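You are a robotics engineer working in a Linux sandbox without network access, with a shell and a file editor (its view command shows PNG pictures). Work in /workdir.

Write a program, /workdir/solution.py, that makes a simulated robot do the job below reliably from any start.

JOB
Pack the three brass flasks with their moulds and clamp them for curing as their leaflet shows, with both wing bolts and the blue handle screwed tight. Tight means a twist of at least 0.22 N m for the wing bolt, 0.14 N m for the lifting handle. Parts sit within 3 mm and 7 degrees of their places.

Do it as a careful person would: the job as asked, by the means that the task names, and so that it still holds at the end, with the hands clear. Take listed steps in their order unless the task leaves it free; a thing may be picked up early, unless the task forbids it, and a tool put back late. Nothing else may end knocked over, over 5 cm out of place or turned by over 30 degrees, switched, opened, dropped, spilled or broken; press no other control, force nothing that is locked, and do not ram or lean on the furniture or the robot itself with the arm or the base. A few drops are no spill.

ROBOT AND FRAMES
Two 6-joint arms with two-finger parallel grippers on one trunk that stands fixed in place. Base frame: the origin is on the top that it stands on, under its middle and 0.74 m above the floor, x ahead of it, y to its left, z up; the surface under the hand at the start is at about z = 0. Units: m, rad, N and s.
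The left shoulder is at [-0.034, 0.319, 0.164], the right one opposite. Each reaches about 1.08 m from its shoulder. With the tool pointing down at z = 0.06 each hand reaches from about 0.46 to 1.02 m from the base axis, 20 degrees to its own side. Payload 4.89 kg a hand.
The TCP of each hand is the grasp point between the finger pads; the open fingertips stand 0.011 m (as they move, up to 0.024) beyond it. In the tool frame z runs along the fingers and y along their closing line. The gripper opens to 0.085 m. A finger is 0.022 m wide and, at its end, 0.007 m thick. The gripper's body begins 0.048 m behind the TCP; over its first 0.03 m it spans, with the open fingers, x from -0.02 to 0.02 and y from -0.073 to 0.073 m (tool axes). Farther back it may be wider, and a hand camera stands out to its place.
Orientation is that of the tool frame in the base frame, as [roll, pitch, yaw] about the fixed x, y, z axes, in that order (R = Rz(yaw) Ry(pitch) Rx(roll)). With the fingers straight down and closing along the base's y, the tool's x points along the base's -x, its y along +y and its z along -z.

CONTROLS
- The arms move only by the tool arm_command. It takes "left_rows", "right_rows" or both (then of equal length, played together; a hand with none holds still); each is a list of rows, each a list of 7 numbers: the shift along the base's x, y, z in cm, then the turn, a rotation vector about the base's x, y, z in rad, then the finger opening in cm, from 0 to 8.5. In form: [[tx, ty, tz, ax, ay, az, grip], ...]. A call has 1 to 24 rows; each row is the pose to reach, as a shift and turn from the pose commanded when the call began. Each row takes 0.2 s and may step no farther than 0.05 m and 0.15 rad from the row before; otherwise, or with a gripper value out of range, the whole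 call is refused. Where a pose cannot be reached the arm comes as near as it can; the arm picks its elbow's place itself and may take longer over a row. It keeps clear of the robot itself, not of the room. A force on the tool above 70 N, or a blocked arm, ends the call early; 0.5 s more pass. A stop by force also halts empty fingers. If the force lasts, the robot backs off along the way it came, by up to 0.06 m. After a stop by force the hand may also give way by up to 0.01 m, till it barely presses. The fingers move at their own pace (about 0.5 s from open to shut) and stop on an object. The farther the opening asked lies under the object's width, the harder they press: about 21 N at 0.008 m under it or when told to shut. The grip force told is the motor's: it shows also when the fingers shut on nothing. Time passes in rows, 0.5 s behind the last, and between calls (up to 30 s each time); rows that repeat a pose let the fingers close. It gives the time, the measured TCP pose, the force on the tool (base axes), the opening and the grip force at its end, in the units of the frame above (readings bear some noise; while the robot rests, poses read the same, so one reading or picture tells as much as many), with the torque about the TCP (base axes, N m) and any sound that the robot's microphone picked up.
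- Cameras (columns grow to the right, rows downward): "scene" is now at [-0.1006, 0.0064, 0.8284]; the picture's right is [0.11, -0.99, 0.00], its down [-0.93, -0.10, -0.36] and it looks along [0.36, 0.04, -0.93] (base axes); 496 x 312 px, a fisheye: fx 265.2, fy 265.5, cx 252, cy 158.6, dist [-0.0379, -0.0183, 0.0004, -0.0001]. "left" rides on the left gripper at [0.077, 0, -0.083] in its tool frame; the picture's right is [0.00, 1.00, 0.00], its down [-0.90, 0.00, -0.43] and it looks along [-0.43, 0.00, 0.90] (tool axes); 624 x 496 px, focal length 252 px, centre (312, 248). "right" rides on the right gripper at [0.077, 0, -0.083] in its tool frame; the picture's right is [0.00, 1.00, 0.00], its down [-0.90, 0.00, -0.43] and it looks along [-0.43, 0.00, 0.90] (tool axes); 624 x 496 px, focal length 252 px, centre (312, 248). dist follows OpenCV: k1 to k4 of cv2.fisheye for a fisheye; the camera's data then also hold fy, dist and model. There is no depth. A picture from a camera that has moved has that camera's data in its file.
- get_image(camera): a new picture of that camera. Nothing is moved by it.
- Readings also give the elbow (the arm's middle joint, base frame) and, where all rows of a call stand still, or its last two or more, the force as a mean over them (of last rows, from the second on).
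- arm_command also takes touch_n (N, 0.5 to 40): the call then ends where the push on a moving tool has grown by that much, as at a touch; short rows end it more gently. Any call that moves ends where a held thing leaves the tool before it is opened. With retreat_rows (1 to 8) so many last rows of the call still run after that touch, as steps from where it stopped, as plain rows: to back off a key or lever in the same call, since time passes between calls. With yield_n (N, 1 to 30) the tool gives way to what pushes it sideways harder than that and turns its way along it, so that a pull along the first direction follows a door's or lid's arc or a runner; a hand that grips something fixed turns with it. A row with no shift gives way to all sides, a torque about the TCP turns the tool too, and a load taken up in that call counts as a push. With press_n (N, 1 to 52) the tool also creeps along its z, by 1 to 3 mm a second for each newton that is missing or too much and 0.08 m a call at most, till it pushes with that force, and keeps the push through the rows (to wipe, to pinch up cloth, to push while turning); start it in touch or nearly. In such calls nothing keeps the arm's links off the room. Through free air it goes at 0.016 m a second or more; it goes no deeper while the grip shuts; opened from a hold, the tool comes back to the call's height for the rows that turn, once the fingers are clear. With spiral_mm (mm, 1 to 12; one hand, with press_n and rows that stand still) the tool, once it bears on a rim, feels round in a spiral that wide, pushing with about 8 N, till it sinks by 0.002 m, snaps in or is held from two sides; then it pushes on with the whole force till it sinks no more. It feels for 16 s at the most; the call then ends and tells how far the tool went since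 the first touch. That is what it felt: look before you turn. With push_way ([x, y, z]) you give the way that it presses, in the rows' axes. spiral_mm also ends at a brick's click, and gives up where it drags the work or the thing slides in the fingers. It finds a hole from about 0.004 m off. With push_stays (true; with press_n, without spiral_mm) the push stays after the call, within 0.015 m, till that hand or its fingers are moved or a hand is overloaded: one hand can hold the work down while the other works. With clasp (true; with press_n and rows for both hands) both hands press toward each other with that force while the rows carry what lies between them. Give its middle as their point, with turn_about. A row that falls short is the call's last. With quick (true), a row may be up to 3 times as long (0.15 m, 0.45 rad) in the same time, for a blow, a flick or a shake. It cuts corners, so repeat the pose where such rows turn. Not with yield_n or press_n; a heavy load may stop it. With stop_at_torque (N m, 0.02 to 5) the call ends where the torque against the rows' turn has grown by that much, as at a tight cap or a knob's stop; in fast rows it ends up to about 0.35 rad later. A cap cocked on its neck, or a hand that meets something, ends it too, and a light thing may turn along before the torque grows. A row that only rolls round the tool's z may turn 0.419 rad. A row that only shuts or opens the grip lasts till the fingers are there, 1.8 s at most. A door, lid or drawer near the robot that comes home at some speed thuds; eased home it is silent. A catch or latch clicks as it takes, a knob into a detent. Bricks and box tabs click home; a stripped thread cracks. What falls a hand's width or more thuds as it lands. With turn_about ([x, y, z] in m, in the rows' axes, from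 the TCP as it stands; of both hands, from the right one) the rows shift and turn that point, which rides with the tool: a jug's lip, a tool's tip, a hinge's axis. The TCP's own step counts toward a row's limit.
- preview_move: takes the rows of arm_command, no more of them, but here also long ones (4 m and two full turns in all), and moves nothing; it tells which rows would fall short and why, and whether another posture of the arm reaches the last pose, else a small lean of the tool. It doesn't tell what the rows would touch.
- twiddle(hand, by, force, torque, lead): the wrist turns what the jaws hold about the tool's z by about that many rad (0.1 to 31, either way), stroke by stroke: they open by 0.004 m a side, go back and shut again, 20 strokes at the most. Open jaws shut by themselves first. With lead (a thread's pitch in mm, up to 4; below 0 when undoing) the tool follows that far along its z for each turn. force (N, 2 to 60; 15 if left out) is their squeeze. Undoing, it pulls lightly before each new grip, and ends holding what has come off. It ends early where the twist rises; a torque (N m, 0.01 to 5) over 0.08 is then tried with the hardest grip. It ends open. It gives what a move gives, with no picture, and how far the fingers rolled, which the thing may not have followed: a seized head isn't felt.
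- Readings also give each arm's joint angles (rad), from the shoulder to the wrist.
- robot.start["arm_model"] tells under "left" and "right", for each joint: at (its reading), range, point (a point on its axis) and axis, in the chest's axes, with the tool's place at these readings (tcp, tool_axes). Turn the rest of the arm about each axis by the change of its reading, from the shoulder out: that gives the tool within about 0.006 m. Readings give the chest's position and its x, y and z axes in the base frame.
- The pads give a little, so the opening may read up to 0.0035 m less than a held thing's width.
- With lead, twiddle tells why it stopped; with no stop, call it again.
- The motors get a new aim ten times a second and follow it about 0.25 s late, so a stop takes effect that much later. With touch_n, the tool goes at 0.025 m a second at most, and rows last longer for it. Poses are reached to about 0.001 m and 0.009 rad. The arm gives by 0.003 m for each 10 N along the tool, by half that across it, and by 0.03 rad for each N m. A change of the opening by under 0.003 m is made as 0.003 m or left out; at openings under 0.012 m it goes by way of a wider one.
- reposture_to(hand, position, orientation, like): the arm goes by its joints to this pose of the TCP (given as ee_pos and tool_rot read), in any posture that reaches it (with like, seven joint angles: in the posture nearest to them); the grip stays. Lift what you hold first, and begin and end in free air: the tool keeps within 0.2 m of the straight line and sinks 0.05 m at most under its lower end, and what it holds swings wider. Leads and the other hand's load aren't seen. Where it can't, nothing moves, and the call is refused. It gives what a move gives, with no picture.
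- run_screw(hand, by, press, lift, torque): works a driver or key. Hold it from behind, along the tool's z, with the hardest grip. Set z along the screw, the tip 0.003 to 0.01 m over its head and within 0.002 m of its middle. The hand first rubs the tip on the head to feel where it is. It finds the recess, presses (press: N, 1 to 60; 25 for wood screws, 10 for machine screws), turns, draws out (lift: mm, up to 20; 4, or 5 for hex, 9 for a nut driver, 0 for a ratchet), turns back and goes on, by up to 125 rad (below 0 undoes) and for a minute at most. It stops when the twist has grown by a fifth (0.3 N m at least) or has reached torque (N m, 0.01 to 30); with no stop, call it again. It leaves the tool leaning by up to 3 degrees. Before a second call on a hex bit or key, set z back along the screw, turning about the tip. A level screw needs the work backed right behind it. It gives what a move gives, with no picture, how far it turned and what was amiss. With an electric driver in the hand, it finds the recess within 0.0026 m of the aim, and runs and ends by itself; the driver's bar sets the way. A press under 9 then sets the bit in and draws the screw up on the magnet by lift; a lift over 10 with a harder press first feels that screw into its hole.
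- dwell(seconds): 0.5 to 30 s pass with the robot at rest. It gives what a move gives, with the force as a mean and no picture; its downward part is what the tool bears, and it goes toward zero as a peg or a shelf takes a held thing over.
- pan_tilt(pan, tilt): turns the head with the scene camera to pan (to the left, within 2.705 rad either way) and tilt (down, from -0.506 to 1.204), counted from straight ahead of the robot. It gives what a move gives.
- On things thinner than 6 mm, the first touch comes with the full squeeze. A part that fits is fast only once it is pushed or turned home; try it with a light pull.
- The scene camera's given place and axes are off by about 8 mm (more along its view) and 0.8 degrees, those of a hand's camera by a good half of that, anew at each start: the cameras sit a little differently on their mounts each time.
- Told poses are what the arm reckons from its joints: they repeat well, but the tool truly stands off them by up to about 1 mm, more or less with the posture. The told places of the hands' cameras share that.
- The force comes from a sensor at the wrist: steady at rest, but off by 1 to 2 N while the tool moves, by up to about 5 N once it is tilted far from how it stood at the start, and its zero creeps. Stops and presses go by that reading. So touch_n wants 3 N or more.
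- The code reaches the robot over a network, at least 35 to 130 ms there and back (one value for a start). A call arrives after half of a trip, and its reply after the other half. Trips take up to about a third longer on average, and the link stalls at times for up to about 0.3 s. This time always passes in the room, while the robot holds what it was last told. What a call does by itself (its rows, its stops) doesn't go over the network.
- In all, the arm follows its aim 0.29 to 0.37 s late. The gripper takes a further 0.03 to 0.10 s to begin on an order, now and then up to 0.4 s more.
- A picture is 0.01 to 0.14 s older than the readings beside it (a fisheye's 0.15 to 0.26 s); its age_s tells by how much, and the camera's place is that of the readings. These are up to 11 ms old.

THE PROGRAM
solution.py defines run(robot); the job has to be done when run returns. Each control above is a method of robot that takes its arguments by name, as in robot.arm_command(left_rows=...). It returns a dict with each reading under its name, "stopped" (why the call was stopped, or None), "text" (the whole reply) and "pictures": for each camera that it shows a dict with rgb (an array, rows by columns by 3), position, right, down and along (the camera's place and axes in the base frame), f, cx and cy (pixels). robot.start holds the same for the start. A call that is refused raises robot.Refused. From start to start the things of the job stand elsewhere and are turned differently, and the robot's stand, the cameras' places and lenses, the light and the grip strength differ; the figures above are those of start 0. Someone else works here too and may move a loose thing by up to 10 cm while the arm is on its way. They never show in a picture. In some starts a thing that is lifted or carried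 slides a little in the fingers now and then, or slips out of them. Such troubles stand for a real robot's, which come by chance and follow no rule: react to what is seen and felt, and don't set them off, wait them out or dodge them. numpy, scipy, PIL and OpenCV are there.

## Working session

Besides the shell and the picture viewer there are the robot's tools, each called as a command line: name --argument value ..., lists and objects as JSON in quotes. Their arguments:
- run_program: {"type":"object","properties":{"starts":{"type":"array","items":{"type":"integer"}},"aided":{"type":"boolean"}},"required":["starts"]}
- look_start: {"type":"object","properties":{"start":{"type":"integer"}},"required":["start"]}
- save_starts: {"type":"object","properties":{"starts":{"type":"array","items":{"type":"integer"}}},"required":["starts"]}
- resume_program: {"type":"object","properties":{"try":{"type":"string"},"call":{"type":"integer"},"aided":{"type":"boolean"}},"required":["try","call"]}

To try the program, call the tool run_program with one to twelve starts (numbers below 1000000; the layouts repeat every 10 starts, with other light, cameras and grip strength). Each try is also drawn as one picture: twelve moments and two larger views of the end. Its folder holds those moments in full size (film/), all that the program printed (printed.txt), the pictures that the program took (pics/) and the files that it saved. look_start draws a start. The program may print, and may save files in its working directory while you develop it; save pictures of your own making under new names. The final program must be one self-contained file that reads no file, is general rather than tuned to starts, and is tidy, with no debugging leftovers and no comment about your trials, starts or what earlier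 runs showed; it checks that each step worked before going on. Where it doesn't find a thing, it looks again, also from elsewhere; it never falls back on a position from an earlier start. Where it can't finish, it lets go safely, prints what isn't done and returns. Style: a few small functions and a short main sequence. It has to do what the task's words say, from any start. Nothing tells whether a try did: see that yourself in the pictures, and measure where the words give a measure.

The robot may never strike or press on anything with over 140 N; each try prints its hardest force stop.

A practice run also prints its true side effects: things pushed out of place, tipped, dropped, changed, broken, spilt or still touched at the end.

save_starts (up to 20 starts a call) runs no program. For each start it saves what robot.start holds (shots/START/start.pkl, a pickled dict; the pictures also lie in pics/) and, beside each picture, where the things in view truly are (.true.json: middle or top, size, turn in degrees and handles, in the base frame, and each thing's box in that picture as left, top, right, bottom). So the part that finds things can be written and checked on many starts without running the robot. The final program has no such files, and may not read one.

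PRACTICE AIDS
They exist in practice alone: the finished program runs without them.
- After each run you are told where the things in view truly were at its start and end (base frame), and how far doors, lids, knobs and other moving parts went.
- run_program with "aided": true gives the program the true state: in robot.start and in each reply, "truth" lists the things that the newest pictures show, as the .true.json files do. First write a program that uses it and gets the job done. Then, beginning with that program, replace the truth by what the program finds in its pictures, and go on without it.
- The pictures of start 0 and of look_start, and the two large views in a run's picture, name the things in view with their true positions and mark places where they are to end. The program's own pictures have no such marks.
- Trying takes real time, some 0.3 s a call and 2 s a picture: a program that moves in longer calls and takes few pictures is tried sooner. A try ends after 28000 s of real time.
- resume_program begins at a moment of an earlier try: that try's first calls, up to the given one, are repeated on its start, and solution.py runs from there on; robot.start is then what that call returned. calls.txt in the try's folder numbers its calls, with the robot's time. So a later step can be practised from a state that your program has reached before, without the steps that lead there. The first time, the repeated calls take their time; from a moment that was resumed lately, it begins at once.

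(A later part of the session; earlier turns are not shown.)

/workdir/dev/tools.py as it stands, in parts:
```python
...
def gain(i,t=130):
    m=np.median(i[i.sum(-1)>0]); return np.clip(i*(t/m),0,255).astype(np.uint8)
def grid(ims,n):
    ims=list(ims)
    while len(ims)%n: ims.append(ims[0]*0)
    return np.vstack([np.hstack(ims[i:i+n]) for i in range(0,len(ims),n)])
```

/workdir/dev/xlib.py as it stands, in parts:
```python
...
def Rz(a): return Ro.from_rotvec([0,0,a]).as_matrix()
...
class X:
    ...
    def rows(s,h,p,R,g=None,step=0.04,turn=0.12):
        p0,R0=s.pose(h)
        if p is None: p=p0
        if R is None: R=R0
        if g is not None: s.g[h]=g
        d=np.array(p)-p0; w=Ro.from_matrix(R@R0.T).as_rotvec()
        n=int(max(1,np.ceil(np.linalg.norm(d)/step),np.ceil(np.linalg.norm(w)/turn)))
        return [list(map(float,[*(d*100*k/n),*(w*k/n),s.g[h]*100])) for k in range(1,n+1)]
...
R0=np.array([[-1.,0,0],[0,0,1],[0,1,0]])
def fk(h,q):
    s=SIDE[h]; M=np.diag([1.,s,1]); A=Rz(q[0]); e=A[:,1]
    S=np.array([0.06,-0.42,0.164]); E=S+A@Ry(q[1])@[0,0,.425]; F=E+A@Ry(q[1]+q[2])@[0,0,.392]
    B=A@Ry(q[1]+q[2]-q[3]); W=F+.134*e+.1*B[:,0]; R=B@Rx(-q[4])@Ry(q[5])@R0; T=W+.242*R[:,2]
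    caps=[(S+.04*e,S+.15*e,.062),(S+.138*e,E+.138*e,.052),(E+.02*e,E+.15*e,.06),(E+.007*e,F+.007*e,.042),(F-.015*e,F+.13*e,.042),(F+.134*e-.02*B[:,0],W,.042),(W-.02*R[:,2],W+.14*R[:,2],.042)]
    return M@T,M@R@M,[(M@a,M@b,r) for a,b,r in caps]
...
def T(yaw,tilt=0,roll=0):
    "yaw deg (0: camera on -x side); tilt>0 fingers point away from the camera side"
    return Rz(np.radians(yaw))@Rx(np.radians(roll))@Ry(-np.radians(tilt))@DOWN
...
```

View /workdir/tmp/a.png

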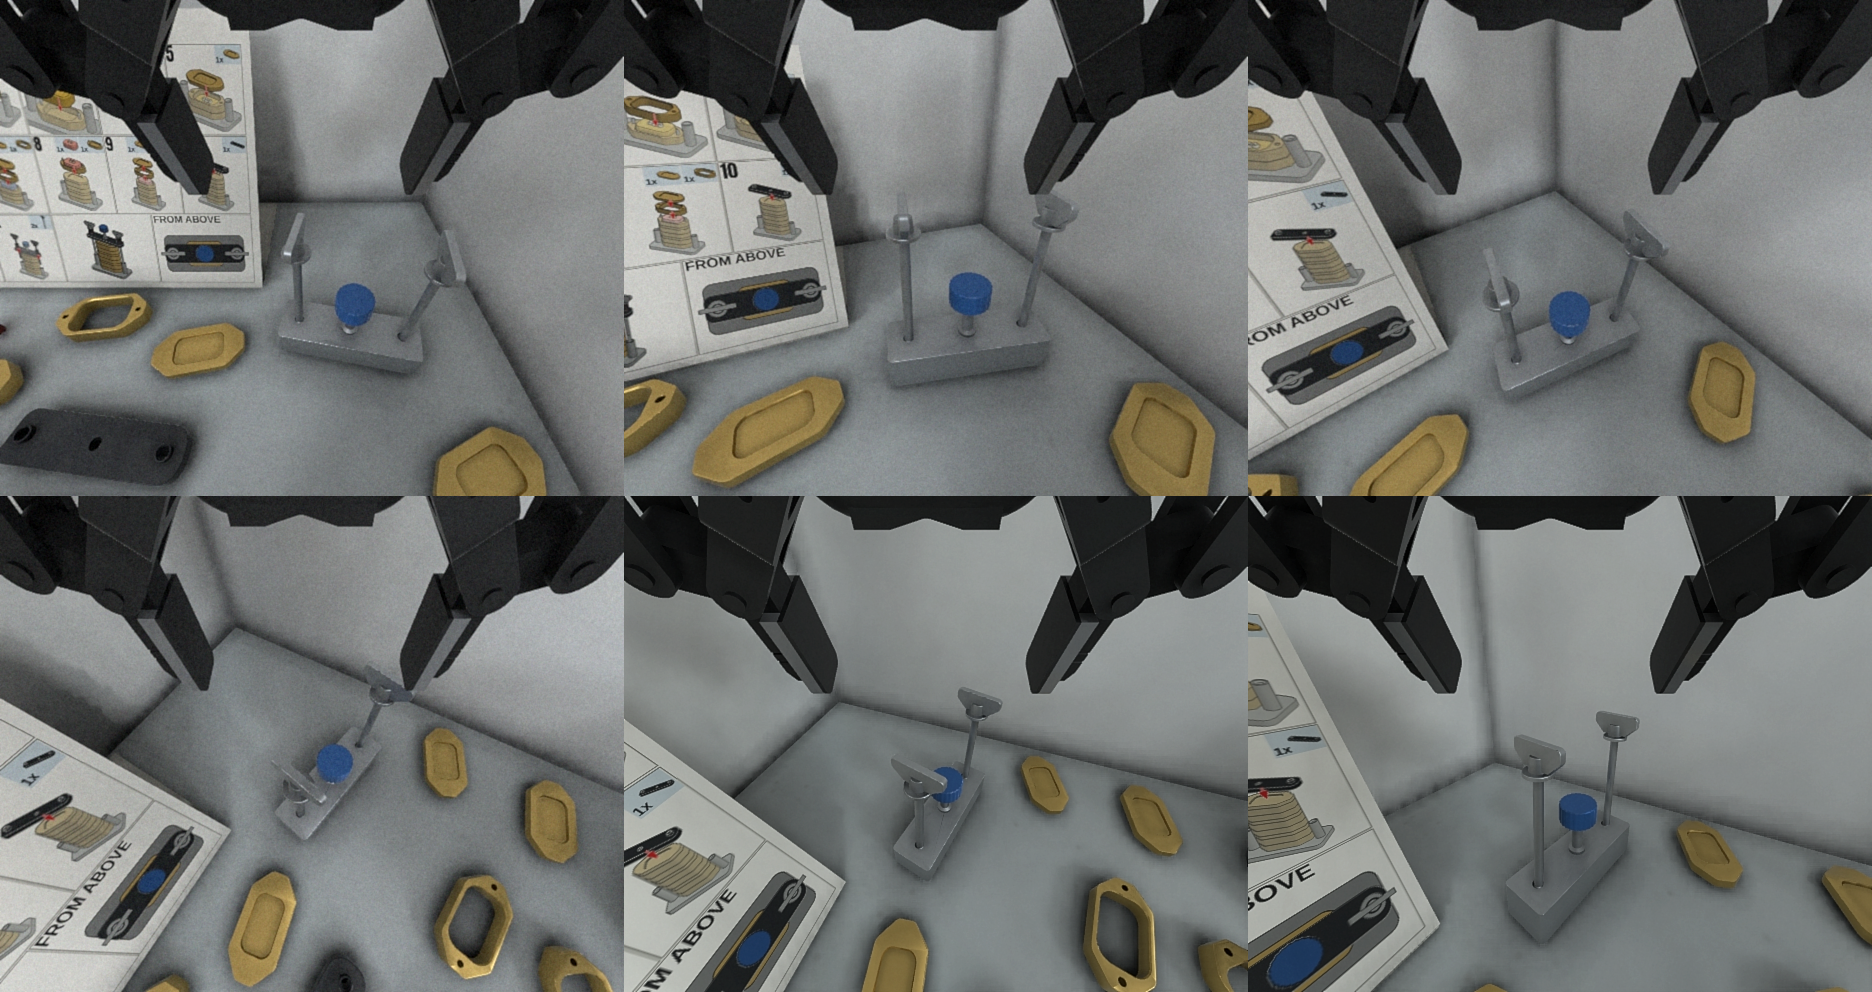

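```bash
cd /workdir; python3 -c "
from dev.tools import *
L=pickle.load(open('runs/004_start0/log.pkl','rb'))
def im(i,k=2,w=150,h=100): 
    p=list(L[i][1]['pictures'].values())[0]; a=gain(p['rgb'][::-1,::-1,::-1],120)
    return cv2.resize(a[275-h:275+h,312-w:312+w],None,fx=k,fy=k,interpolation=cv2.INTER_CUBIC)
cv2.imwrite('tmp/a.png',grid([im(i) for i in [8,10,11,13,20,25,31,33,28,30,36,38]],3))
"
```

```text
(no output)
```

View /workdir/tmp/a.png

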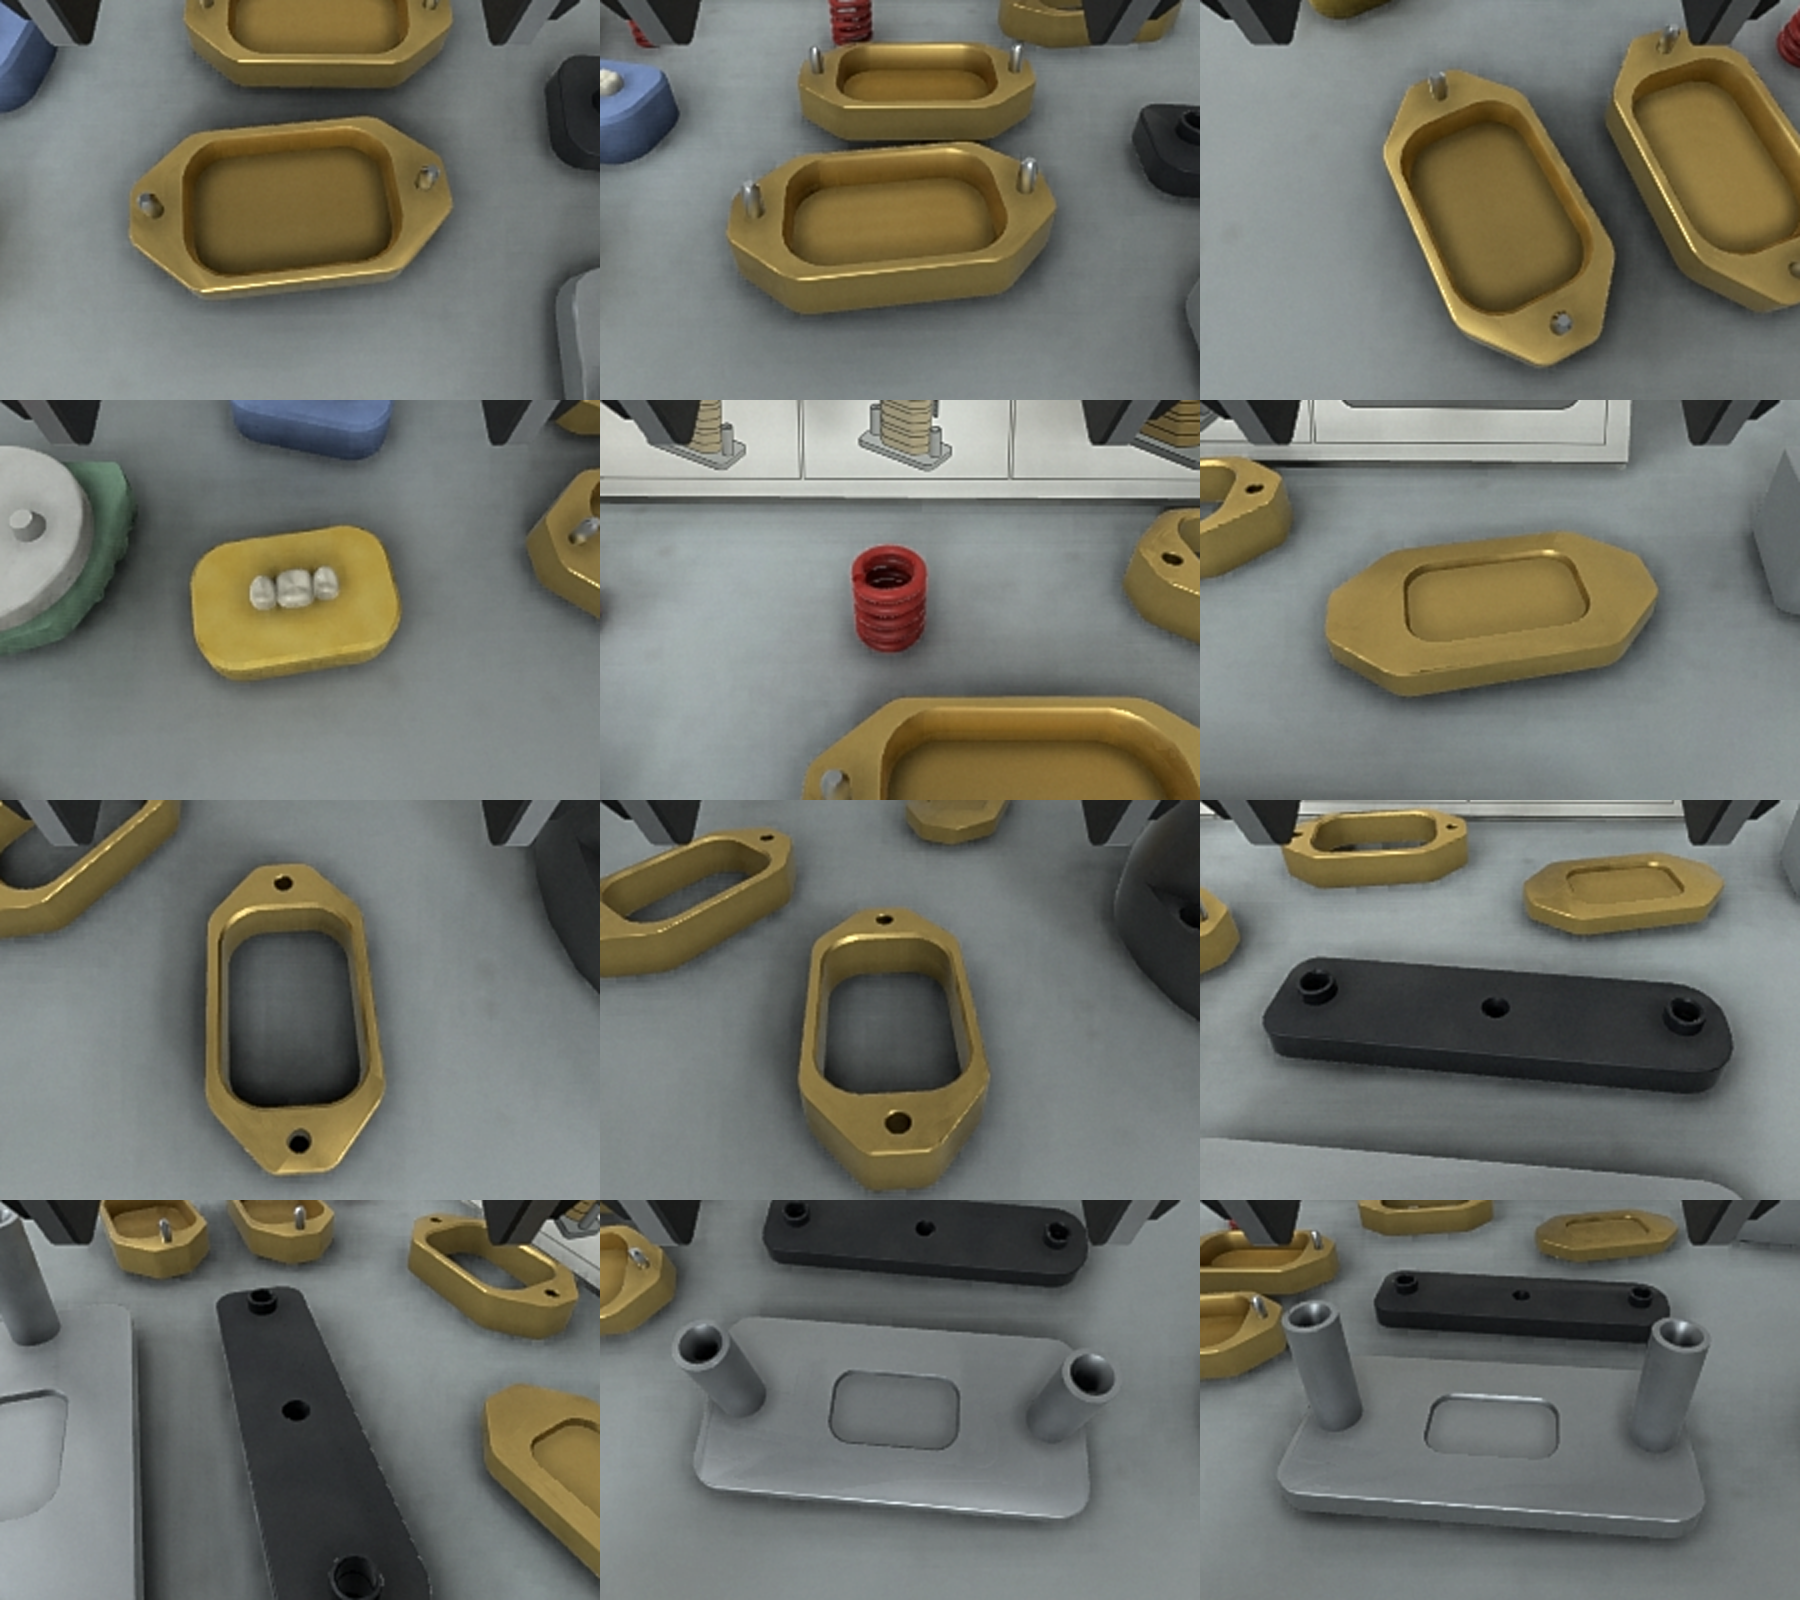

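```bash
cd /workdir; python3 -c "
from dev.tools import *
from dev.xlib import *
L=pickle.load(open('runs/004_start0/log.pkl','rb'))
for h in ('left','right'):
  A=[]
  for t,r in L:
    if h not in r['pictures']: continue
    p=r['pictures'][h]; l=r['last']; R=Ro.from_euler('xyz',l[h+'_tool_rot']).as_matrix(); t=np.array(l[h+'_ee_pos'])
    C=np.c_[p['right'],p['down'],p['along']]
    pf,Rf,_=fk(h,np.delete(l[h+'_joint angles'],2))
    A.append(np.r_[R.T@(p['position']-t)*1000,Ro.from_matrix(R.T@C).as_euler('zyx')*1000,Rf.T@(p['position']-pf)*1000,Ro.from_matrix(Rf.T@C).as_euler('zyx')*1000])
  A=np.array(A); print(h,A.mean(0),A.std(0),sep='\n')
print(L[5][1]['pictures']['left'].keys(),{k:v for k,v in L[5][1]['pictures']['left'].items() if k!='rgb'})
"; head -c 1500 runs/004_start0/printed.txt
```

```text
left
[  77.2397   -0.2865  -82.241  1570.5347 -444.373    -0.045    77.1734   -0.2417  -82.2542 1570.1608 -444.6493    0.0411]
[0.5547 0.4026 0.2701 0.6899 0.9783 1.5406 0.5667 0.5364 0.4977 0.8574 1.012  1.5884]
right
[  76.1287    0.2064  -83.2512 1570.6114 -443.932     0.6569   76.1089    0.3061  -83.3283 1569.4241 -444.7253   -0.5041]
[0.2323 0.342  0.2589 1.1305 0.4605 0.968  0.4087 0.1161 0.2172 0.7929 0.9309 0.873 ]
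dict_keys(['position', 'right', 'down', 'along', 'f', 'cx', 'cy', 'age_s', 'rgb']) {'position': array([0.2992, 0.0597, 0.3952]), 'right': array([ 1.    , -0.0006, -0.0016]), 'down': array([ 0.0001, -0.9041,  0.4275]), 'along': array([-0.0017, -0.4275, -0.9041]), 'f': 252.3, 'cx': 312.0, 'cy': 248.0, 'age_s': 0.026}
1.7 right [ 0.4385 -0.33    0.2241] err [-0.0515  0.     -0.0965] rot [-3.142, 0.347, 3.14] F [-0.7, -0.2, 0.0] T [0.03, -0.12, 0.0] w 0.0852 0.1 q [-0.154, -0.452, 0.0, 2.356, 2.246, 1.52, -0.141] stop None []
3.4 right [ 0.426  -0.3238  0.19  ] err [-0.0453  0.2018  0.5066] rot [-3.142, 0.613, 2.79] F [-0.9, -0.9, 1.0] T [0.16, -0.07, 0.1] w 0.0852 0.1 q [0.042, -0.401, 0.0, 2.574, 2.749, 1.792, 0.326] stop None []
5.0 right [ 0.4589 -0.3523  0.2198] err [-0.1052  0.0013 -0.4163] rot [-3.14, 0.351, 2.538] F [-1.1, -1.3, 0.1] T [0.19, -0.16, 0.09] w 0.0852 0.1 q [-0.058, -0.321, 0.0, 2.285, 2.265, 1.752, 0.52] stop None []
7.0 right [ 0.4915 -0.3305  0.2286] err [-0.1632 -0.5    -0.1631] rot [3.141, -0.002, 3.138] F [-0.3, 0.0, -0.1] T [0.01, -0.03, 0.01] w 0.0852 0.1 q [-0.105, -0.129, 0.0, 1.997, 1.866, 1.571, -0.101] stop None []
9.7 right [ 0.4809 -0.3485  0.2286] err [ 0.0684  0.2609 -0.1631] rot [3.138, -0.002, 2.093] F [-0.4, 0.1, -0.4] T [0.01, -0.03, 0.0] w 0.0852 0.1 q [-0.154, -0.166, 0.0, 2.028, 1.862, 1.567, 0.897] stop None []
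12.3 right [ 0.3298 -0.3001  0.4001] err [-0.2 -0.1  0.1] rot [-3.14, 0.007, -3.14] F [0.0, 0.8, -0.3] T [-0.08, 0.02, 0.01] w 0.0852 0.1 q [-0.052, -0.529, 0.0, 1.813, 1.292, 1.573, -0.052] stop None []
15.6 right [-0.0151 -0.1445  0.708 ] err None rot [3.14, 0.0, -3.141] F [-0.1, -0.1, 0.0] T [0.04, 0.02, -0.01] w 0.0852 0.1 q [1.349, -0.003, 0.0, 0.405, 0.403, 1.571, 1.349] stop None []
19.2 left [ 0.2998 -0.0164  0.3126] err [-0.2    
```

```bash
cd /workdir; cat > dev/vis.py <<'EOF'
import numpy as np, cv2
from scipy.spatial.transform import Rotation as Ro
UP=np.array([0,0,1.])
def unit(v): return v/np.maximum(np.linalg.norm(v,axis=-1,keepdims=True),1e-12)
def rounded(a,b,r,x=0,n=4):
    t=np.concatenate([np.linspace(k,k+1,n+1) for k in range(4)])*np.pi/2
    c=np.repeat([[1,1],[-1,1],[-1,-1],[1,-1]],n+1,0)*[a-r,b-r]
    return c+r*np.c_[np.cos(t),np.sin(t)]+[x,0]
def circle(r,x=0,n=20):
    t=np.arange(n)*2*np.pi/n; return np.c_[x+r*np.cos(t),r*np.sin(t)]
def octagon(a,b,c,d):
    return np.array([(a,-d),(a,d),(c,b),(-c,b),(-a,d),(-a,-d),(-c,-b),(c,-b)])
def at(o,z): return np.c_[o,np.full(len(o),z)]
class Shape:
    def __init__(s): s.rows=[]; s.planes=[]; s.tags=[]
    def edges(s,a,b,n1,n2,smooth,tag,counts=None):
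        for p,q,u,v in zip(a,b,np.broadcast_to(n1,a.shape),np.broadcast_to(n2,a.shape)):
            k=max(1,int(round(np.linalg.norm(q-p)/0.0025))) if not hasattr(s,'ks') else s.ks.pop(0)
            s.kk=getattr(s,'kk',[])+[k]
            for t in (np.arange(k)+.5)/k: s.rows.append(np.r_[p+t*(q-p),unit(q-p),u,v,smooth]); s.tags.append(tag)
    def solid(s,A,B,tag,which='abs'):
        up=unit(B.mean(0)-A.mean(0)); n=unit(np.cross(np.roll(A,-1,0)-A,B-A))
        n*=np.sign(((A-A.mean(0))*n).sum())
        if 'a' in which: s.edges(A,np.roll(A,-1,0),n,-up,0,tag+'.bot')
        if 'b' in which: s.edges(B,np.roll(B,-1,0),n,up,0,tag+'.top')
        if 's' in which: s.edges(A,B,n,np.roll(n,1,0),1,tag+'.side')
        N=np.vstack([n,-up,up]); s.planes.append((N,(N*np.vstack([A,A[0],B[0]])).sum(1))); return s
    def prism(s,o,z0,z1,tag,which='abs'): return s.solid(at(o,z0),at(o,z1),tag,which)
    def rim(s,o,z,tag):
        A=at(o,z); s.edges(A,np.roll(A,-1,0),UP,UP,0,tag); return s
    def done(s):
        r=np.array(s.rows); s.P,s.T,s.n1,s.n2,s.smooth=r[:,:3],r[:,3:6],r[:,6:9],r[:,9:12],r[:,12]>0; s.tags=np.array(s.tags); return s
def blocked(planes,P,C,eps=0.0003):
    out=np.zeros(len(P),bool)
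    for N,d in planes:
        a=P@N.T-d+eps; b=N@C-d+eps
        with np.errstate(divide='ignore',invalid='ignore'): t=a/(a-b)
        lo=np.where(a>0,np.where(b>0,2,t),0).max(1); hi=np.where(b>0,np.where(a>0,-1,t),1).min(1)
        out|=lo<hi
    return out
def features(rgb):
    a=np.log(cv2.GaussianBlur(rgb.astype('f4'),(0,0),0.6)+12)
    return np.dstack([a.mean(2),(a[...,0]-a[...,2])*1.2,(a[...,0]+a[...,2]-2*a[...,1])*0.6])
class View:
    def __init__(s,p,hand):
        s.rgb=p['rgb']; s.F=features(s.rgb); s.hand=hand; s.f=p['f']; s.c=np.array([p['cx'],p['cy']])
        s.p0=np.array(p['position']); s.R0=Ro.from_matrix(np.c_[p['right'],p['down'],p['along']]).as_matrix(); s.set(np.zeros(7)); s.f0=s.f
    def set(s,d):
        s.p=s.p0+s.R0@d[:3]; s.R=s.R0@Ro.from_rotvec(d[3:6]).as_matrix(); s.k=1+d[6]
    def project(s,P):
        q=(P-s.p)@s.R; return s.c+s.k*s.f*q[...,:2]/np.maximum(q[...,2:],1e-3)
def visible(sh,R,t,v,others=()):
    C=(v.p-t)@R; e=C-sh.P; f1=(e*sh.n1).sum(1)>0; f2=(e*sh.n2).sum(1)>0
    ok=np.where(sh.smooth,f1^f2,f1|f2); i=np.flatnonzero(ok); i=i[~blocked(sh.planes,sh.P[i],C)]
    P=sh.P[i]@R.T+t; uv=v.project(P)
    keep=(uv>4).all(1)&(uv[:,0]<620)&(uv[:,1]<490)&~((uv[:,1]>288)&((np.abs(uv[:,0]-312)>85)|(uv[:,1]>400)))
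    for s2,R2,t2 in others: keep&=~blocked(s2.planes,(P-t2)@R2,(v.p-t2)@R2,-0.001)
    return i[keep]
def match(v,P,T,reach):
    uv=v.project(P); tg=unit(v.project(P+T*1e-3)-uv); n=tg[:,::-1]*[1,-1]
    s=np.arange(-reach-1,reach+1.01,0.5)
    g=(uv[:,None,None]+s[None,:,None,None]*n[:,None,None]+np.array([-1.5,0,1.5])[None,None,:,None]*tg[:,None,None]).astype('f4')
    a=cv2.remap(v.F,g.reshape(len(P),-1,2),None,cv2.INTER_CUBIC,borderMode=cv2.BORDER_REPLICATE).reshape(len(P),len(s),3,3).mean(2)
    d=np.linalg.norm(a[:,2:]-a[:,:-2],axis=2); s=s[1:-1]
    pk=(d[:,1:-1]>=d[:,:-2])&(d[:,1:-1]>d[:,2:])
    k=np.argmax(pk*np.sqrt(d[:,1:-1])*np.exp(-0.5*(s[1:-1]/reach/0.8)**2),1)+1; r=np.arange(len(P))
    l,m,h=d[r,k-1],d[r,k],d[r,k+1]; off=s[k]+0.25*np.clip((l-h)/np.minimum(l-2*m+h,-1e-6),-1,1)
    return uv+off[:,None]*n,n,m*pk[r,k-1],off
EOF
cat > dev/ba.py <<'EOF'
import sys; sys.path.insert(0,'/workdir')
from dev.tools import *
from dev.vis import *
from dev.xlib import Rz
from scipy.optimize import least_squares
G=dict(a=46,b=24,c=27,d=8.5,lz0=3,lz=21,ca=31.5,cb=21,cr=11,pin=39,uz=18,ua=31.5,ub=21,ur=11,hr=3,dz0=4,dz=12,pa=24,pb=15,pr=5,
 ma=29,mb=19,mr=10,mz=19,qa=75,qb=19,qr=12,qz0=3,qz=15,col=60,colr=6,colz=20,qh=4,ba=74,bb=36,br=10,bz=12,post=60,postr=8.5,postz=62,cone=6.5,ka=24,kb=15,kr=5,sr=10.3,sz=25.5,si=6.5)
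def build(G,ks=None):
    g={k:v/1000 for k,v in G.items()}; S={}
    class n: pass
    n.__dict__
    def new(k):
        S[k]=Shape()
        if ks: S[k].ks=list(ks[k])
        return S[k]
    o=octagon(g['a'],g['b'],g['c'],g['d'])
    s=new('lower').prism(o,g['lz0'],g['lz'],'o').rim(rounded(g['ca'],g['cb'],g['cr']),g['lz'],'cav')
    for k in(-1,1): s.prism(circle(.0025,k*g['pin'],12),g['lz'],.028,'pin','s')
    s=new('upper').prism(o,0,g['uz'],'o').rim(rounded(g['ua'],g['ub'],g['ur']),g['uz'],'cav')
    for k in(-1,1): s.rim(circle(g['hr'],k*g['pin'],12),g['uz'],'hole')
    new('lid').prism(o,g['dz0'],g['dz'],'o').rim(rounded(g['pa'],g['pb'],g['pr']),g['dz'],'cav')
    new('mould').prism(rounded(g['ma'],g['mb'],g['mr']),0,g['mz'],'o')
    s=new('plate').prism(rounded(g['qa'],g['qb'],g['qr']),g['qz0'],g['qz'],'o').rim(circle(g['qh'],0,12),g['qz'],'hole')
    for k in(-1,1): s.prism(circle(g['colr'],k*g['col'],16),g['qz'],g['colz'],'col')
    s=new('base').prism(rounded(g['ba'],g['bb'],g['br']),0,g['bz'],'o').rim(rounded(g['ka'],g['kb'],g['kr']),g['bz'],'cav')
    for k in(-1,1): s.prism(circle(g['postr'],k*g['post']),g['bz'],g['postz'],'post').rim(circle(g['cone'],k*g['post']),g['postz'],'cone')
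    new('spring').prism(circle(g['sr']),0.001,g['sz'],'o').rim(circle(g['si']),g['sz'],'in')
    for s in S.values(): s.done()
    return S
NAME={'flask clamp base':'base','lower flask half':'lower','upper flask half':'upper','flask lid':'lid','bridge mould':'mould','pressure plate':'plate','clamp spring':'spring'}
def truth(s):
    seen={}
    for c in ['scene','right','left']:
        for t in json.load(open(f'shots/{s}/pics/000_{c}.true.json'))['things']: seen[(t['name'],tuple(t['centre']))]=t
    return [(NAME[t['name']],np.array([*t['centre'][:2],np.radians(t['yaw'])])) for t in seen.values()]
if __name__=='__main__':
    L=pickle.load(open('runs/004_start0/log.pkl','rb'))
    V=[View(r['pictures']['left'],'left') for t,r in L if 'left' in r['pictures']]
    O=truth(0); X=np.array([o[1] for o in O]); keys=list(G); S=build(G); ks={k:s.kk for k,s in S.items()}
    cal=np.zeros(7); per=np.zeros((len(V),7)); gv=np.array([G[k] for k in keys],float); g0=gv.copy()
    for it,reach in enumerate([10,10,8,8,6,6,4,4,3,3,2.5,2.5,2,2,2,2]):
        S=build(dict(zip(keys,gv)),ks)
        dS=[build(dict(zip(keys,gv+0.1*e)),ks) for e in np.eye(len(keys))] if it in(0,8) else dS
        if it in(0,8): dP={k:np.stack([(d[k].P-S[k].P)/0.1 for d in dS],-1) for k in S}
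        n=7+3*len(O)+len(keys)+6*len(V); H=np.zeros((n,n)); b=np.zeros(n); res=[]; tg={}
        for j,v in enumerate(V):
            v.set(cal+per[j])
            for i,(k,_) in enumerate(O):
                R,t=Rz(X[i,2]),np.r_[X[i,:2],0]
                if np.linalg.norm(t-v.p)>(0.5 if it<6 else 0.27) or (t-v.p)@v.R[:,2]<0.05: continue
                oth=[(S[O[m][0]],Rz(X[m,2]),np.r_[X[m,:2],0]) for m in range(len(O)) if m!=i and np.linalg.norm(X[m,:2]-X[i,:2])<0.16]
                ix=visible(S[k],R,t,v,oth)
                if len(ix)<10: continue
                P=S[k].P[ix]@R.T+t; m,nn,st,off=match(v,P,S[k].T[ix]@R.T,reach)
                q=(P-v.p)@v.R; f=v.f*v.k
                gc=np.c_[nn*f/q[:,2:],-(nn*q[:,:2]).sum(1)*f/q[:,2]**2]; g=gc@v.R.T
                J=np.zeros((len(ix),n)); J[:,:3]=-gc; J[:,3:6]=-np.cross(q,gc); J[:,6]=(nn*q[:,:2]).sum(1)*v.f/q[:,2]
                J[:,7+3*i:10+3*i]=np.c_[g[:,:2],np.cross(P-t,g)[:,2]]
                o=7+3*len(O); J[:,o:o+len(keys)]=np.einsum('ni,nik->nk',g@R,dP[k][ix]); o+=len(keys); J[:,o+6*j:o+6*j+6]=J[:,:6]
                w=st**2/(st**2+0.05**2)/(1+(off/(reach*0.3))**2)
                H+=J.T@(J*w[:,None]); b+=J.T@(w*off); res.append(off[st>0.04])
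                for tt in set(S[k].tags[ix]): mm=S[k].tags[ix]==tt; tg.setdefault(k+':'+tt,[]).append(np.c_[off[mm],st[mm]])
        pr=np.r_[[1/0.01**2]*3,[1/0.02**2]*3,1/0.01**2 if it>5 else 1e12,np.tile([1/.003**2,1/.003**2,1/.03**2],len(O)),np.full(len(keys),1/1.0**2 if it>3 else 1e6),np.tile([1/.0002**2]*3+[1/.0005**2]*3,len(V))*(10 if it>5 else 1e4)]
        cur=np.r_[cal,(X-np.array([o[1] for o in O])).ravel(),gv-g0,per[:,:6].ravel()]
        d=np.linalg.solve(H+np.diag(pr),b-pr*cur)
        cal+=d[:7]; X+=d[7:7+3*len(O)].reshape(-1,3); gv+=d[7+3*len(O):][:len(keys)]; per[:,:6]+=d[7+3*len(O)+len(keys):].reshape(-1,6)
        res=np.concatenate(res); print(it,reach,len(res),np.median(np.abs(res)),cal*1000)
    print({k:round(float(v),1) for k,v in zip(keys,gv)})
    for (k,x0),x in zip(O,X): print(k,(x-x0)*[1000,1000,57.3],end='; ')
    print('per',per.std(0)*1000)
    for k,a in sorted(tg.items()): a=np.vstack(a); print(k,len(a),'|off| %.2f str %.2f'%(np.median(np.abs(a[:,0])),np.median(a[:,1])),end='; ')
    pickle.dump((cal,per,X,dict(zip(keys,gv))),open('tmp/ba.pkl','wb'))
    out=[]
    for j in [3,5,6,8,15,20,26,28,23,25,31,33]:
        v=V[j]; v.set(cal+per[j]); im=cv2.resize(gain(v.rgb[...,::-1],120),None,fx=2,fy=2,interpolation=cv2.INTER_CUBIC)
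        for i,(k,_) in enumerate(O):
            R,t=Rz(X[i,2]),np.r_[X[i,:2],0]
            if (t-v.p)@v.R[:,2]<0.05: continue
            for u in v.project(S[k].P[visible(S[k],R,t,v)]@R.T+t): im[int(round(u[1]*2+.5)),int(round(u[0]*2+.5))]=(255,0,255); im[int(round(u[1]*2+.5)),int(round(u[0]*2+.5))-1]=(255,0,255)
        out.append(im[240:640,324:924])
    cv2.imwrite('tmp/a.png',grid(out,3))
EOF
time python3 dev/ba.py
```

```text
0 10 40973 2.064518004655838 [-0.7131  0.4806  1.2404  1.5648  0.2736  0.3209  0.0003]
1 10 41207 1.7046022564172745 [-1.215   0.7744  2.4159  2.6273  0.5497  0.2679  0.0002]
2 8 40898 1.3458533883094788 [-1.5879  0.8711  3.3021  3.0128  1.2437 -0.0216  0.0001]
3 8 40739 1.1526687890291214 [-1.8519  0.8982  4.0104  3.2148  1.7755 -0.3821  0.0001]
4 6 40477 0.9486650228500366 [-1.9812  0.3947  5.4401  3.7365  2.0262 -0.7969  0.    ]
5 6 40542 0.5866603590548038 [-2.0244  0.2016  6.0476  4.0654  2.0124 -1.0716  0.    ]
6 4 26412 0.4690933721140027 [-1.9249  0.0451  6.1029  4.0981  1.4053 -1.1618  1.9686]
7 4 26372 0.34504334628582 [-1.9149 -0.0418  6.3016  4.0997  1.3564 -1.1241  1.6501]
8 3 26351 0.32050833106040955 [-1.9095 -0.0579  6.352   4.0516  1.3357 -1.0921  1.4325]
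9 3 26348 0.3147667795419693 [-1.9081 -0.0591  6.3738  4.0517  1.3354 -1.0709  1.3135]
10 2.5 26316 0.31002888083457947 [-1.908  -0.0449  6.3675  4.0476  1.3402 -1.0396  1.2388]
11 2.5 26305 0.3069438338279724 [-1.9103 -0.0388  6.3703  4.053   1.3543 -1.0335  1.185 ]
12 2 26227 0.3039087802171707 [-1.9139 -0.0241  6.3532  4.0277  1.3699 -1.0187  1.171 ]
13 2 26198 0.3011530339717865 [-1.9167 -0.0168  6.3472  4.0119  1.385  -1.0148  1.1338]
14 2 26203 0.2995541989803314 [-1.9178 -0.0159  6.3454  3.9992  1.3905 -1.0111  1.121 ]
15 2 26203 0.2985816150903702 [-1.9165 -0.0148  6.3453  3.9925  1.3855 -1.012   1.1065]
{'a': 45.7, 'b': 23.9, 'c': 27.8, 'd': 8.1, 'lz0': 1.4, 'lz': 16.8, 'ca': 30.8, 'cb': 20.7, 'cr': 13.1, 'pin': 38.5, 'uz': 16.4, 'ua': 29.9, 'ub': 19.8, 'ur': 12.4, 'hr': 2.7, 'dz0': 2.4, 'dz': 10.5, 'pa': 25.3, 'pb': 15.2, 'pr': 8.6, 'ma': 29.5, 'mb': 19.4, 'mr': 12.8, 'mz': 17.4, 'qa': 74.6, 'qb': 18.8, 'qr': 11.2, 'qz0': 1.7, 'qz': 12.5, 'col': 59.9, 'colr': 4.6, 'colz': 19.0, 'qh': 4.5, 'ba': 73.7, 'bb': 35.9, 'br': 11.6, 'bz': 12.5, 'post': 60.1, 'postr': 9.0, 'postz': 61.0, 'cone': 6.7, 'ka': 25.3, 'kb': 15.2, 'kr': 8.7, 'sr': 10.0, 'sz': 23.5, 'si': 6.9}
base [-0.1646 -0.0716  0.038 ]; lower [-0.7113 -0.4537  0.0194]; mould [ 0.2788 -0.6192  0.3363]; upper [ 0.0057 -0.3072 -0.1417]; lid [-0.2996 -1.2631  0.3671]; lower [-0.4764 -0.0931 -0.382 ]; mould [-0.0617 -0.734   0.3097]; upper [-0.5224 -0.9031 -0.5015]; lid [0. 0. 0.]; lower [-0.2119 -0.5029  0.0259]; mould [-0.6959 -0.1175 -0.7321]; upper [-0.6354 -0.1144 -0.1489]; lid [-0.4296 -1.0052 -0.1805]; plate [ 0.0814 -0.5912 -0.0152]; spring [-0.3332 -0.3365  0.362 ]; spring [ 0.232  -0.1223  0.0173]; per [0.0625 0.0878 0.0419 0.0845 0.0762 0.0444 0.    ]
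base:cav 656 |off| 0.15 str 0.24; base:cone 368 |off| 0.33 str 0.37; base:o.bot 679 |off| 0.60 str 0.24; base:o.side 99 |off| 0.44 str 0.15; base:o.top 1815 |off| 0.20 str 0.24; base:post.bot 239 |off| 0.38 str 0.12; base:post.side 823 |off| 0.19 str 0.10; base:post.top 368 |off| 0.32 str 0.14; lid:cav 576 |off| 0.23 str 0.22; lid:o.bot 426 |off| 0.26 str 0.23; lid:o.side 56 |off| 0.76 str 0.23; lid:o.top 871 |off| 0.26 str 0.24; lower:cav 2165 |off| 0.29 str 0.29; lower:o.bot 1147 |off| 0.16 str 0.24; lower:o.side 403 |off| 0.79 str 0.22; lower:o.top 2587 |off| 0.27 str 0.26; lower:pin.side 322 |off| 0.33 str 0.20; mould:o.bot 905 |off| 0.40 str 0.24; mould:o.side 368 |off| 0.20 str 0.22; mould:o.top 1601 |off| 0.35 str 0.15; plate:col.bot 205 |off| 0.56 str 0.30; plate:col.side 108 |off| 0.91 str 0.27; plate:col.top 425 |off| 0.53 str 0.42; plate:hole 190 |off| 0.64 str 0.44; plate:o.bot 792 |off| 0.23 str 0.25; plate:o.side 109 |off| 0.55 str 0.28; plate:o.top 1943 |off| 0.24 str 0.24; spring:in 293 |off| 0.37 str 0.36; spring:o.bot 160 |off| 0.30 str 0.44; spring:o.side 331 |off| 0.24 str 0.45; spring:o.top 301 |off| 0.55 str 0.40; upper:cav 1555 |off| 0.47 str 0.31; upper:hole 516 |off| 0.50 str 0.69; upper:o.bot 995 |off| 0.25 str 0.22; upper:o.side 328 |off| 0.89 str 0.21; upper:o.top 1933 |off| 0.31 str 0.24; 
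real	0m15.037s
user	0m23.945s
sys	0m0.406s
```

View /workdir/tmp/a.png

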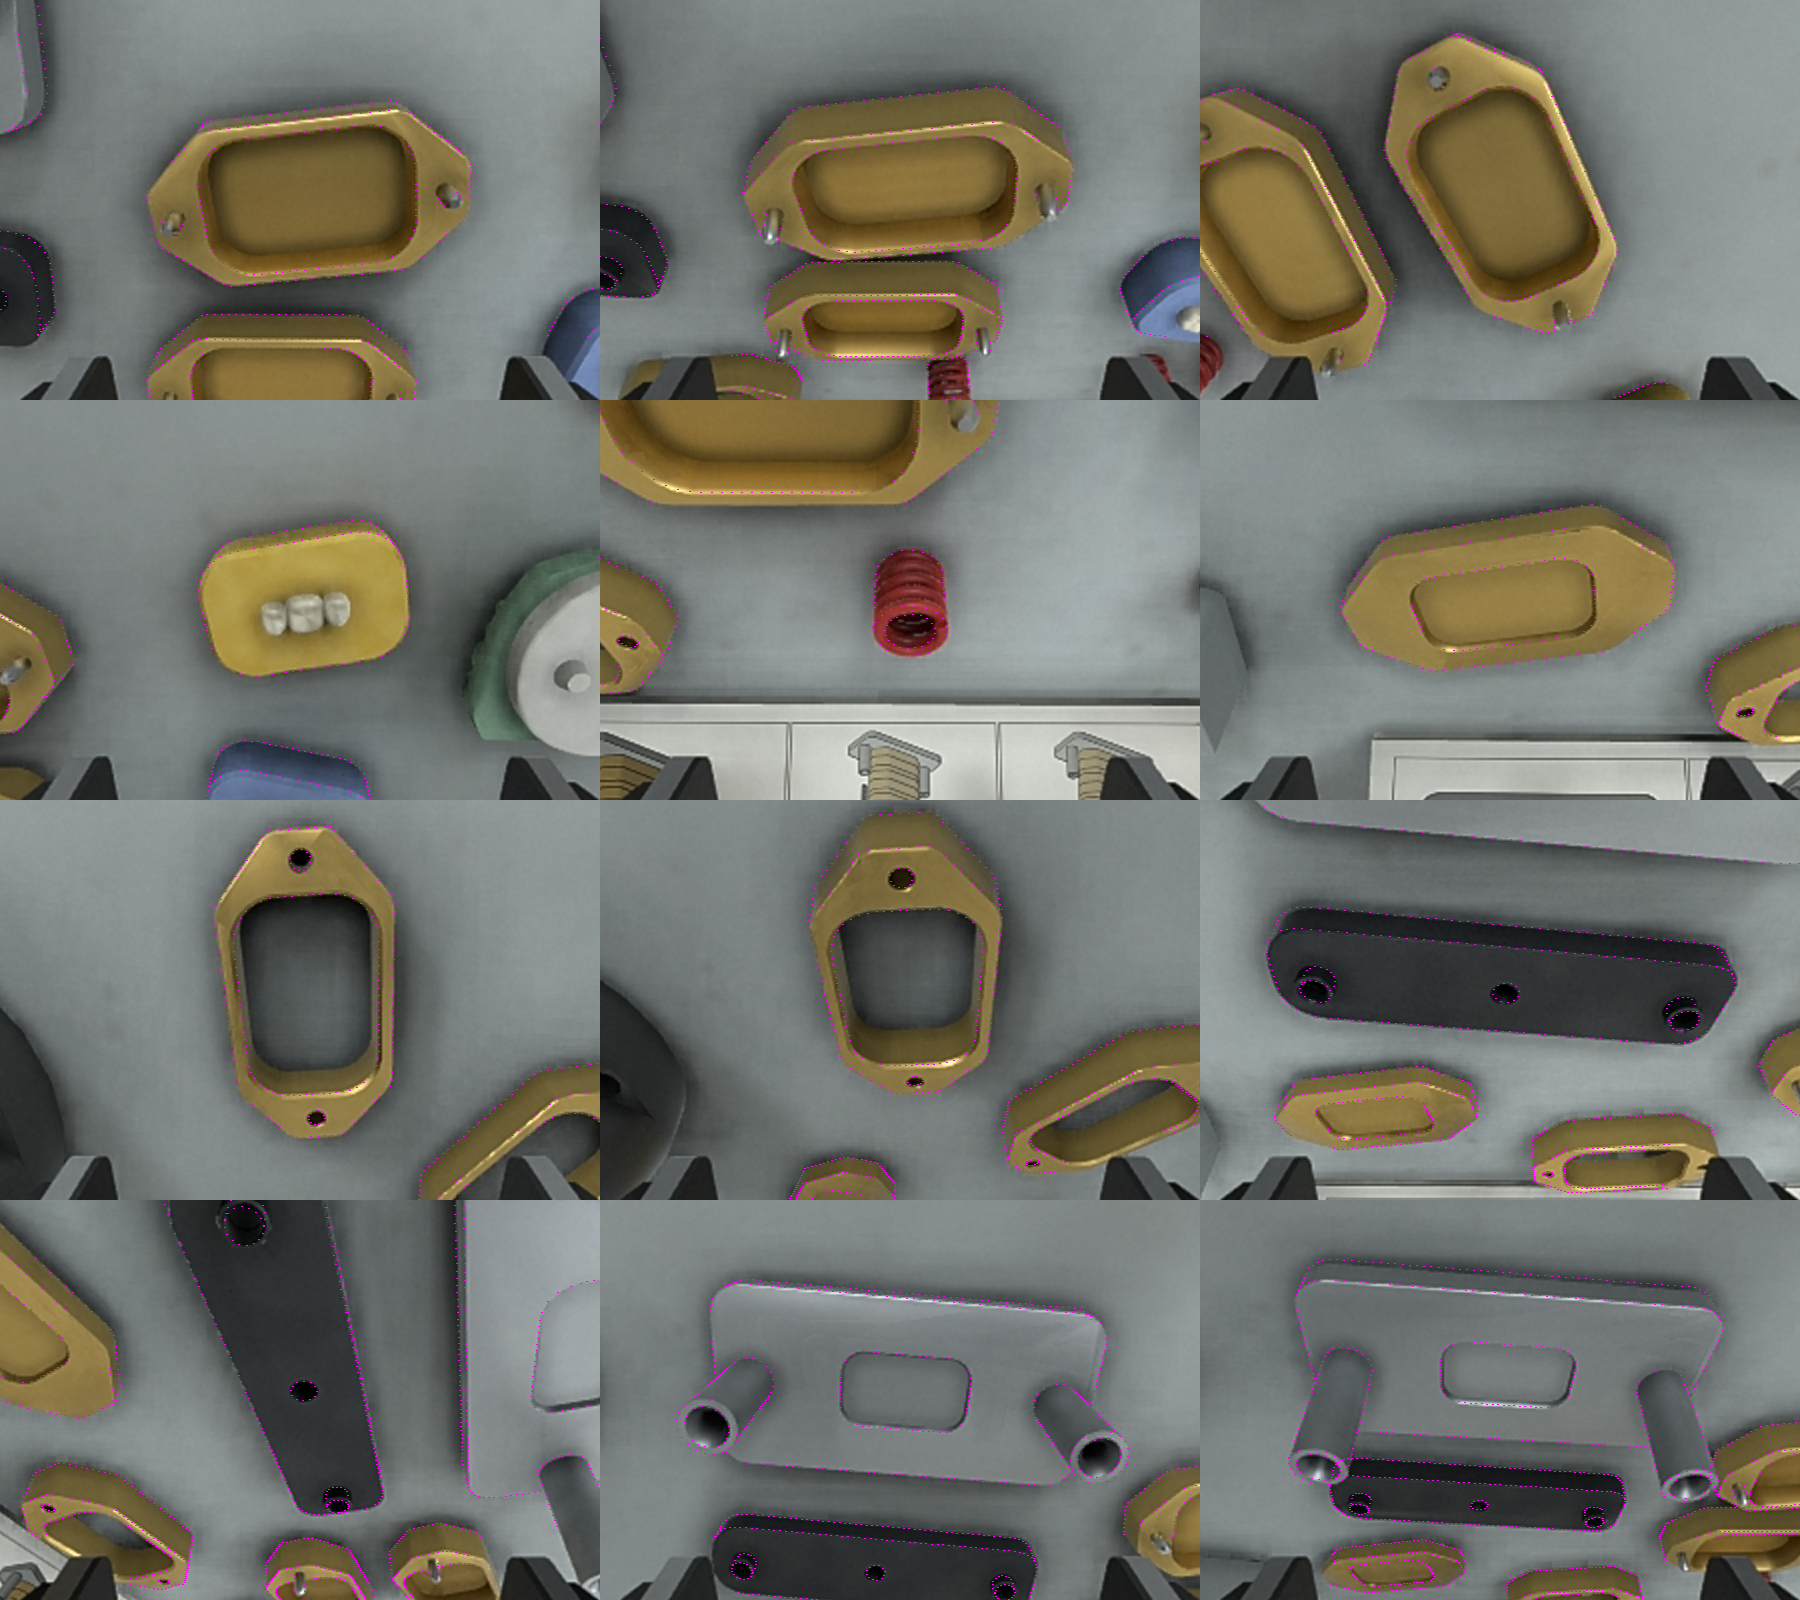

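```bash
cd /workdir; cat > dev/ba2.py <<'EOF'
from ba import *
cal,per,X,G=pickle.load(open('tmp/ba.pkl','rb')); S=build(G); O=truth(0)
L=pickle.load(open('runs/004_start0/log.pkl','rb'))
VR=[View(r['pictures']['right'],'right') for t,r in L if 'right' in r['pictures']]
VL=[View(L[i][1]['pictures']['left'],'left') for i in (41,42)]
for v in VL: v.set(cal)
c=np.zeros(7); sh=np.zeros(3)
for reach in [10,10,8,8,6,6,4,4,3,3,2,2,2]:
    H=np.diag([1e4]*3+[2500]*3+[1e6]*3); b=-H@np.r_[c[:6],sh]
    for v in VR:
        v.set(c)
        for i,(k,_) in enumerate(O):
            R,t=Rz(X[i,2]),np.r_[X[i,:2],0]+sh
            if np.linalg.norm(t-v.p)>0.45 or (t-v.p)@v.R[:,2]<0.05: continue
            ix=visible(S[k],R,t,v)
            if len(ix)<10: continue
            P=S[k].P[ix]@R.T+t; m,nn,st,off=match(v,P,S[k].T[ix]@R.T,reach); q=(P-v.p)@v.R; f=v.f
            gc=np.c_[nn*f/q[:,2:],-(nn*q[:,:2]).sum(1)*f/q[:,2]**2]; J=np.c_[-gc,-np.cross(q,gc),gc@v.R.T]
            w=st**2/(st**2+0.05**2)/(1+(off/(reach*0.3))**2); H=H+J.T@(J*w[:,None]); b=b+J.T@(w*off)
    d=np.linalg.solve(H,b); c[:6]+=d[:6]; sh+=d[6:]
print(c*1000,sh*1000)
for v in VR: v.set(c); v.p=v.p-sh
pickle.dump((VR,VL),open('tmp/rackviews.pkl','wb'))
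def tri(obs):
    A=np.zeros((3,3)); b=np.zeros(3)
    for v,(u,w) in obs:
        d=unit(v.R@np.r_[(np.array([623-u,495-w])-v.c)/v.f,1]); M=np.eye(3)-np.outer(d,d); A+=M; b+=M@v.p
    return np.linalg.solve(A,b)
h=tri([(VR[0],(355,297)),(VR[1],(346,283)),(VR[2],(321,305)),(VR[4],(335,263)),(VL[1],(330,306))]); print('handle top',h)
a=tri([(VR[0],(299,319)),(VR[1],(284,339)),(VR[2],(268,359)),(VR[4],(301,319)),(VL[1],(290,389))]); print('hole a',a)
b=tri([(VR[0],(403,336)),(VR[1],(398,323)),(VR[2],(369,317)),(VR[4],(359,248)),(VL[1],(358,327))]); print('hole b',b,np.linalg.norm(a-b),np.degrees(np.arctan2(*(b-a)[1::-1])))
ex=unit((b-a)*[1,1,0]); ey=np.cross(UP,ex)
def rect(v,o,e1,e2,r1,r2,res=0.00025):
    s=np.arange(*r1,res); t=np.arange(r2[1],r2[0],-res); P=o+s[None,:,None]*e1+t[:,None,None]*e2
    im=cv2.remap(gain(v.rgb[...,::-1],120),v.project(P).astype('f4'),None,cv2.INTER_CUBIC); im=np.clip((im.astype(float)-110)*2+120,0,255).astype('u1')
    for z in np.arange(np.ceil(r2[0]*100),r2[1]*100): y=int(round((r2[1]-z/100)/res)); cv2.line(im,(0,y),(12,y),(0,0,255)); cv2.putText(im,'%d'%(z*10),(14,y+4),0,0.4,(0,0,255))
    for z in np.arange(np.ceil(r1[0]*100),r1[1]*100): x=int(round((z/100-r1[0])/res)); cv2.line(im,(x,0),(x,10),(0,0,255))
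    return im
m=(a+b)/2*[1,1,0]
cv2.imwrite('tmp/a.png',np.hstack([rect(VL[1],a*[1,1,0],ey,UP,(-.035,.035),(0,.19)),rect(VL[1],b*[1,1,0],ey,UP,(-.035,.035),(0,.19)),rect(VL[1],m,ey,UP,(-.035,.035),(0,.19)),rect(VR[1],m,ex,UP,(-.095,.095),(0,.19))]))
EOF
python3 dev/ba2.py
```

```text
[-1.6968 -1.9659  5.6964 -4.2658 -1.1793  1.4798  0.    ] [ 0.5084 -0.0246  1.5767]
handle top [ 0.4665 -0.3707  0.0857]
hole a [ 0.4752 -0.3191  0.0328]
hole b [ 0.4559 -0.4233  0.0329] 0.1059800635706643 -100.47024233912231
```

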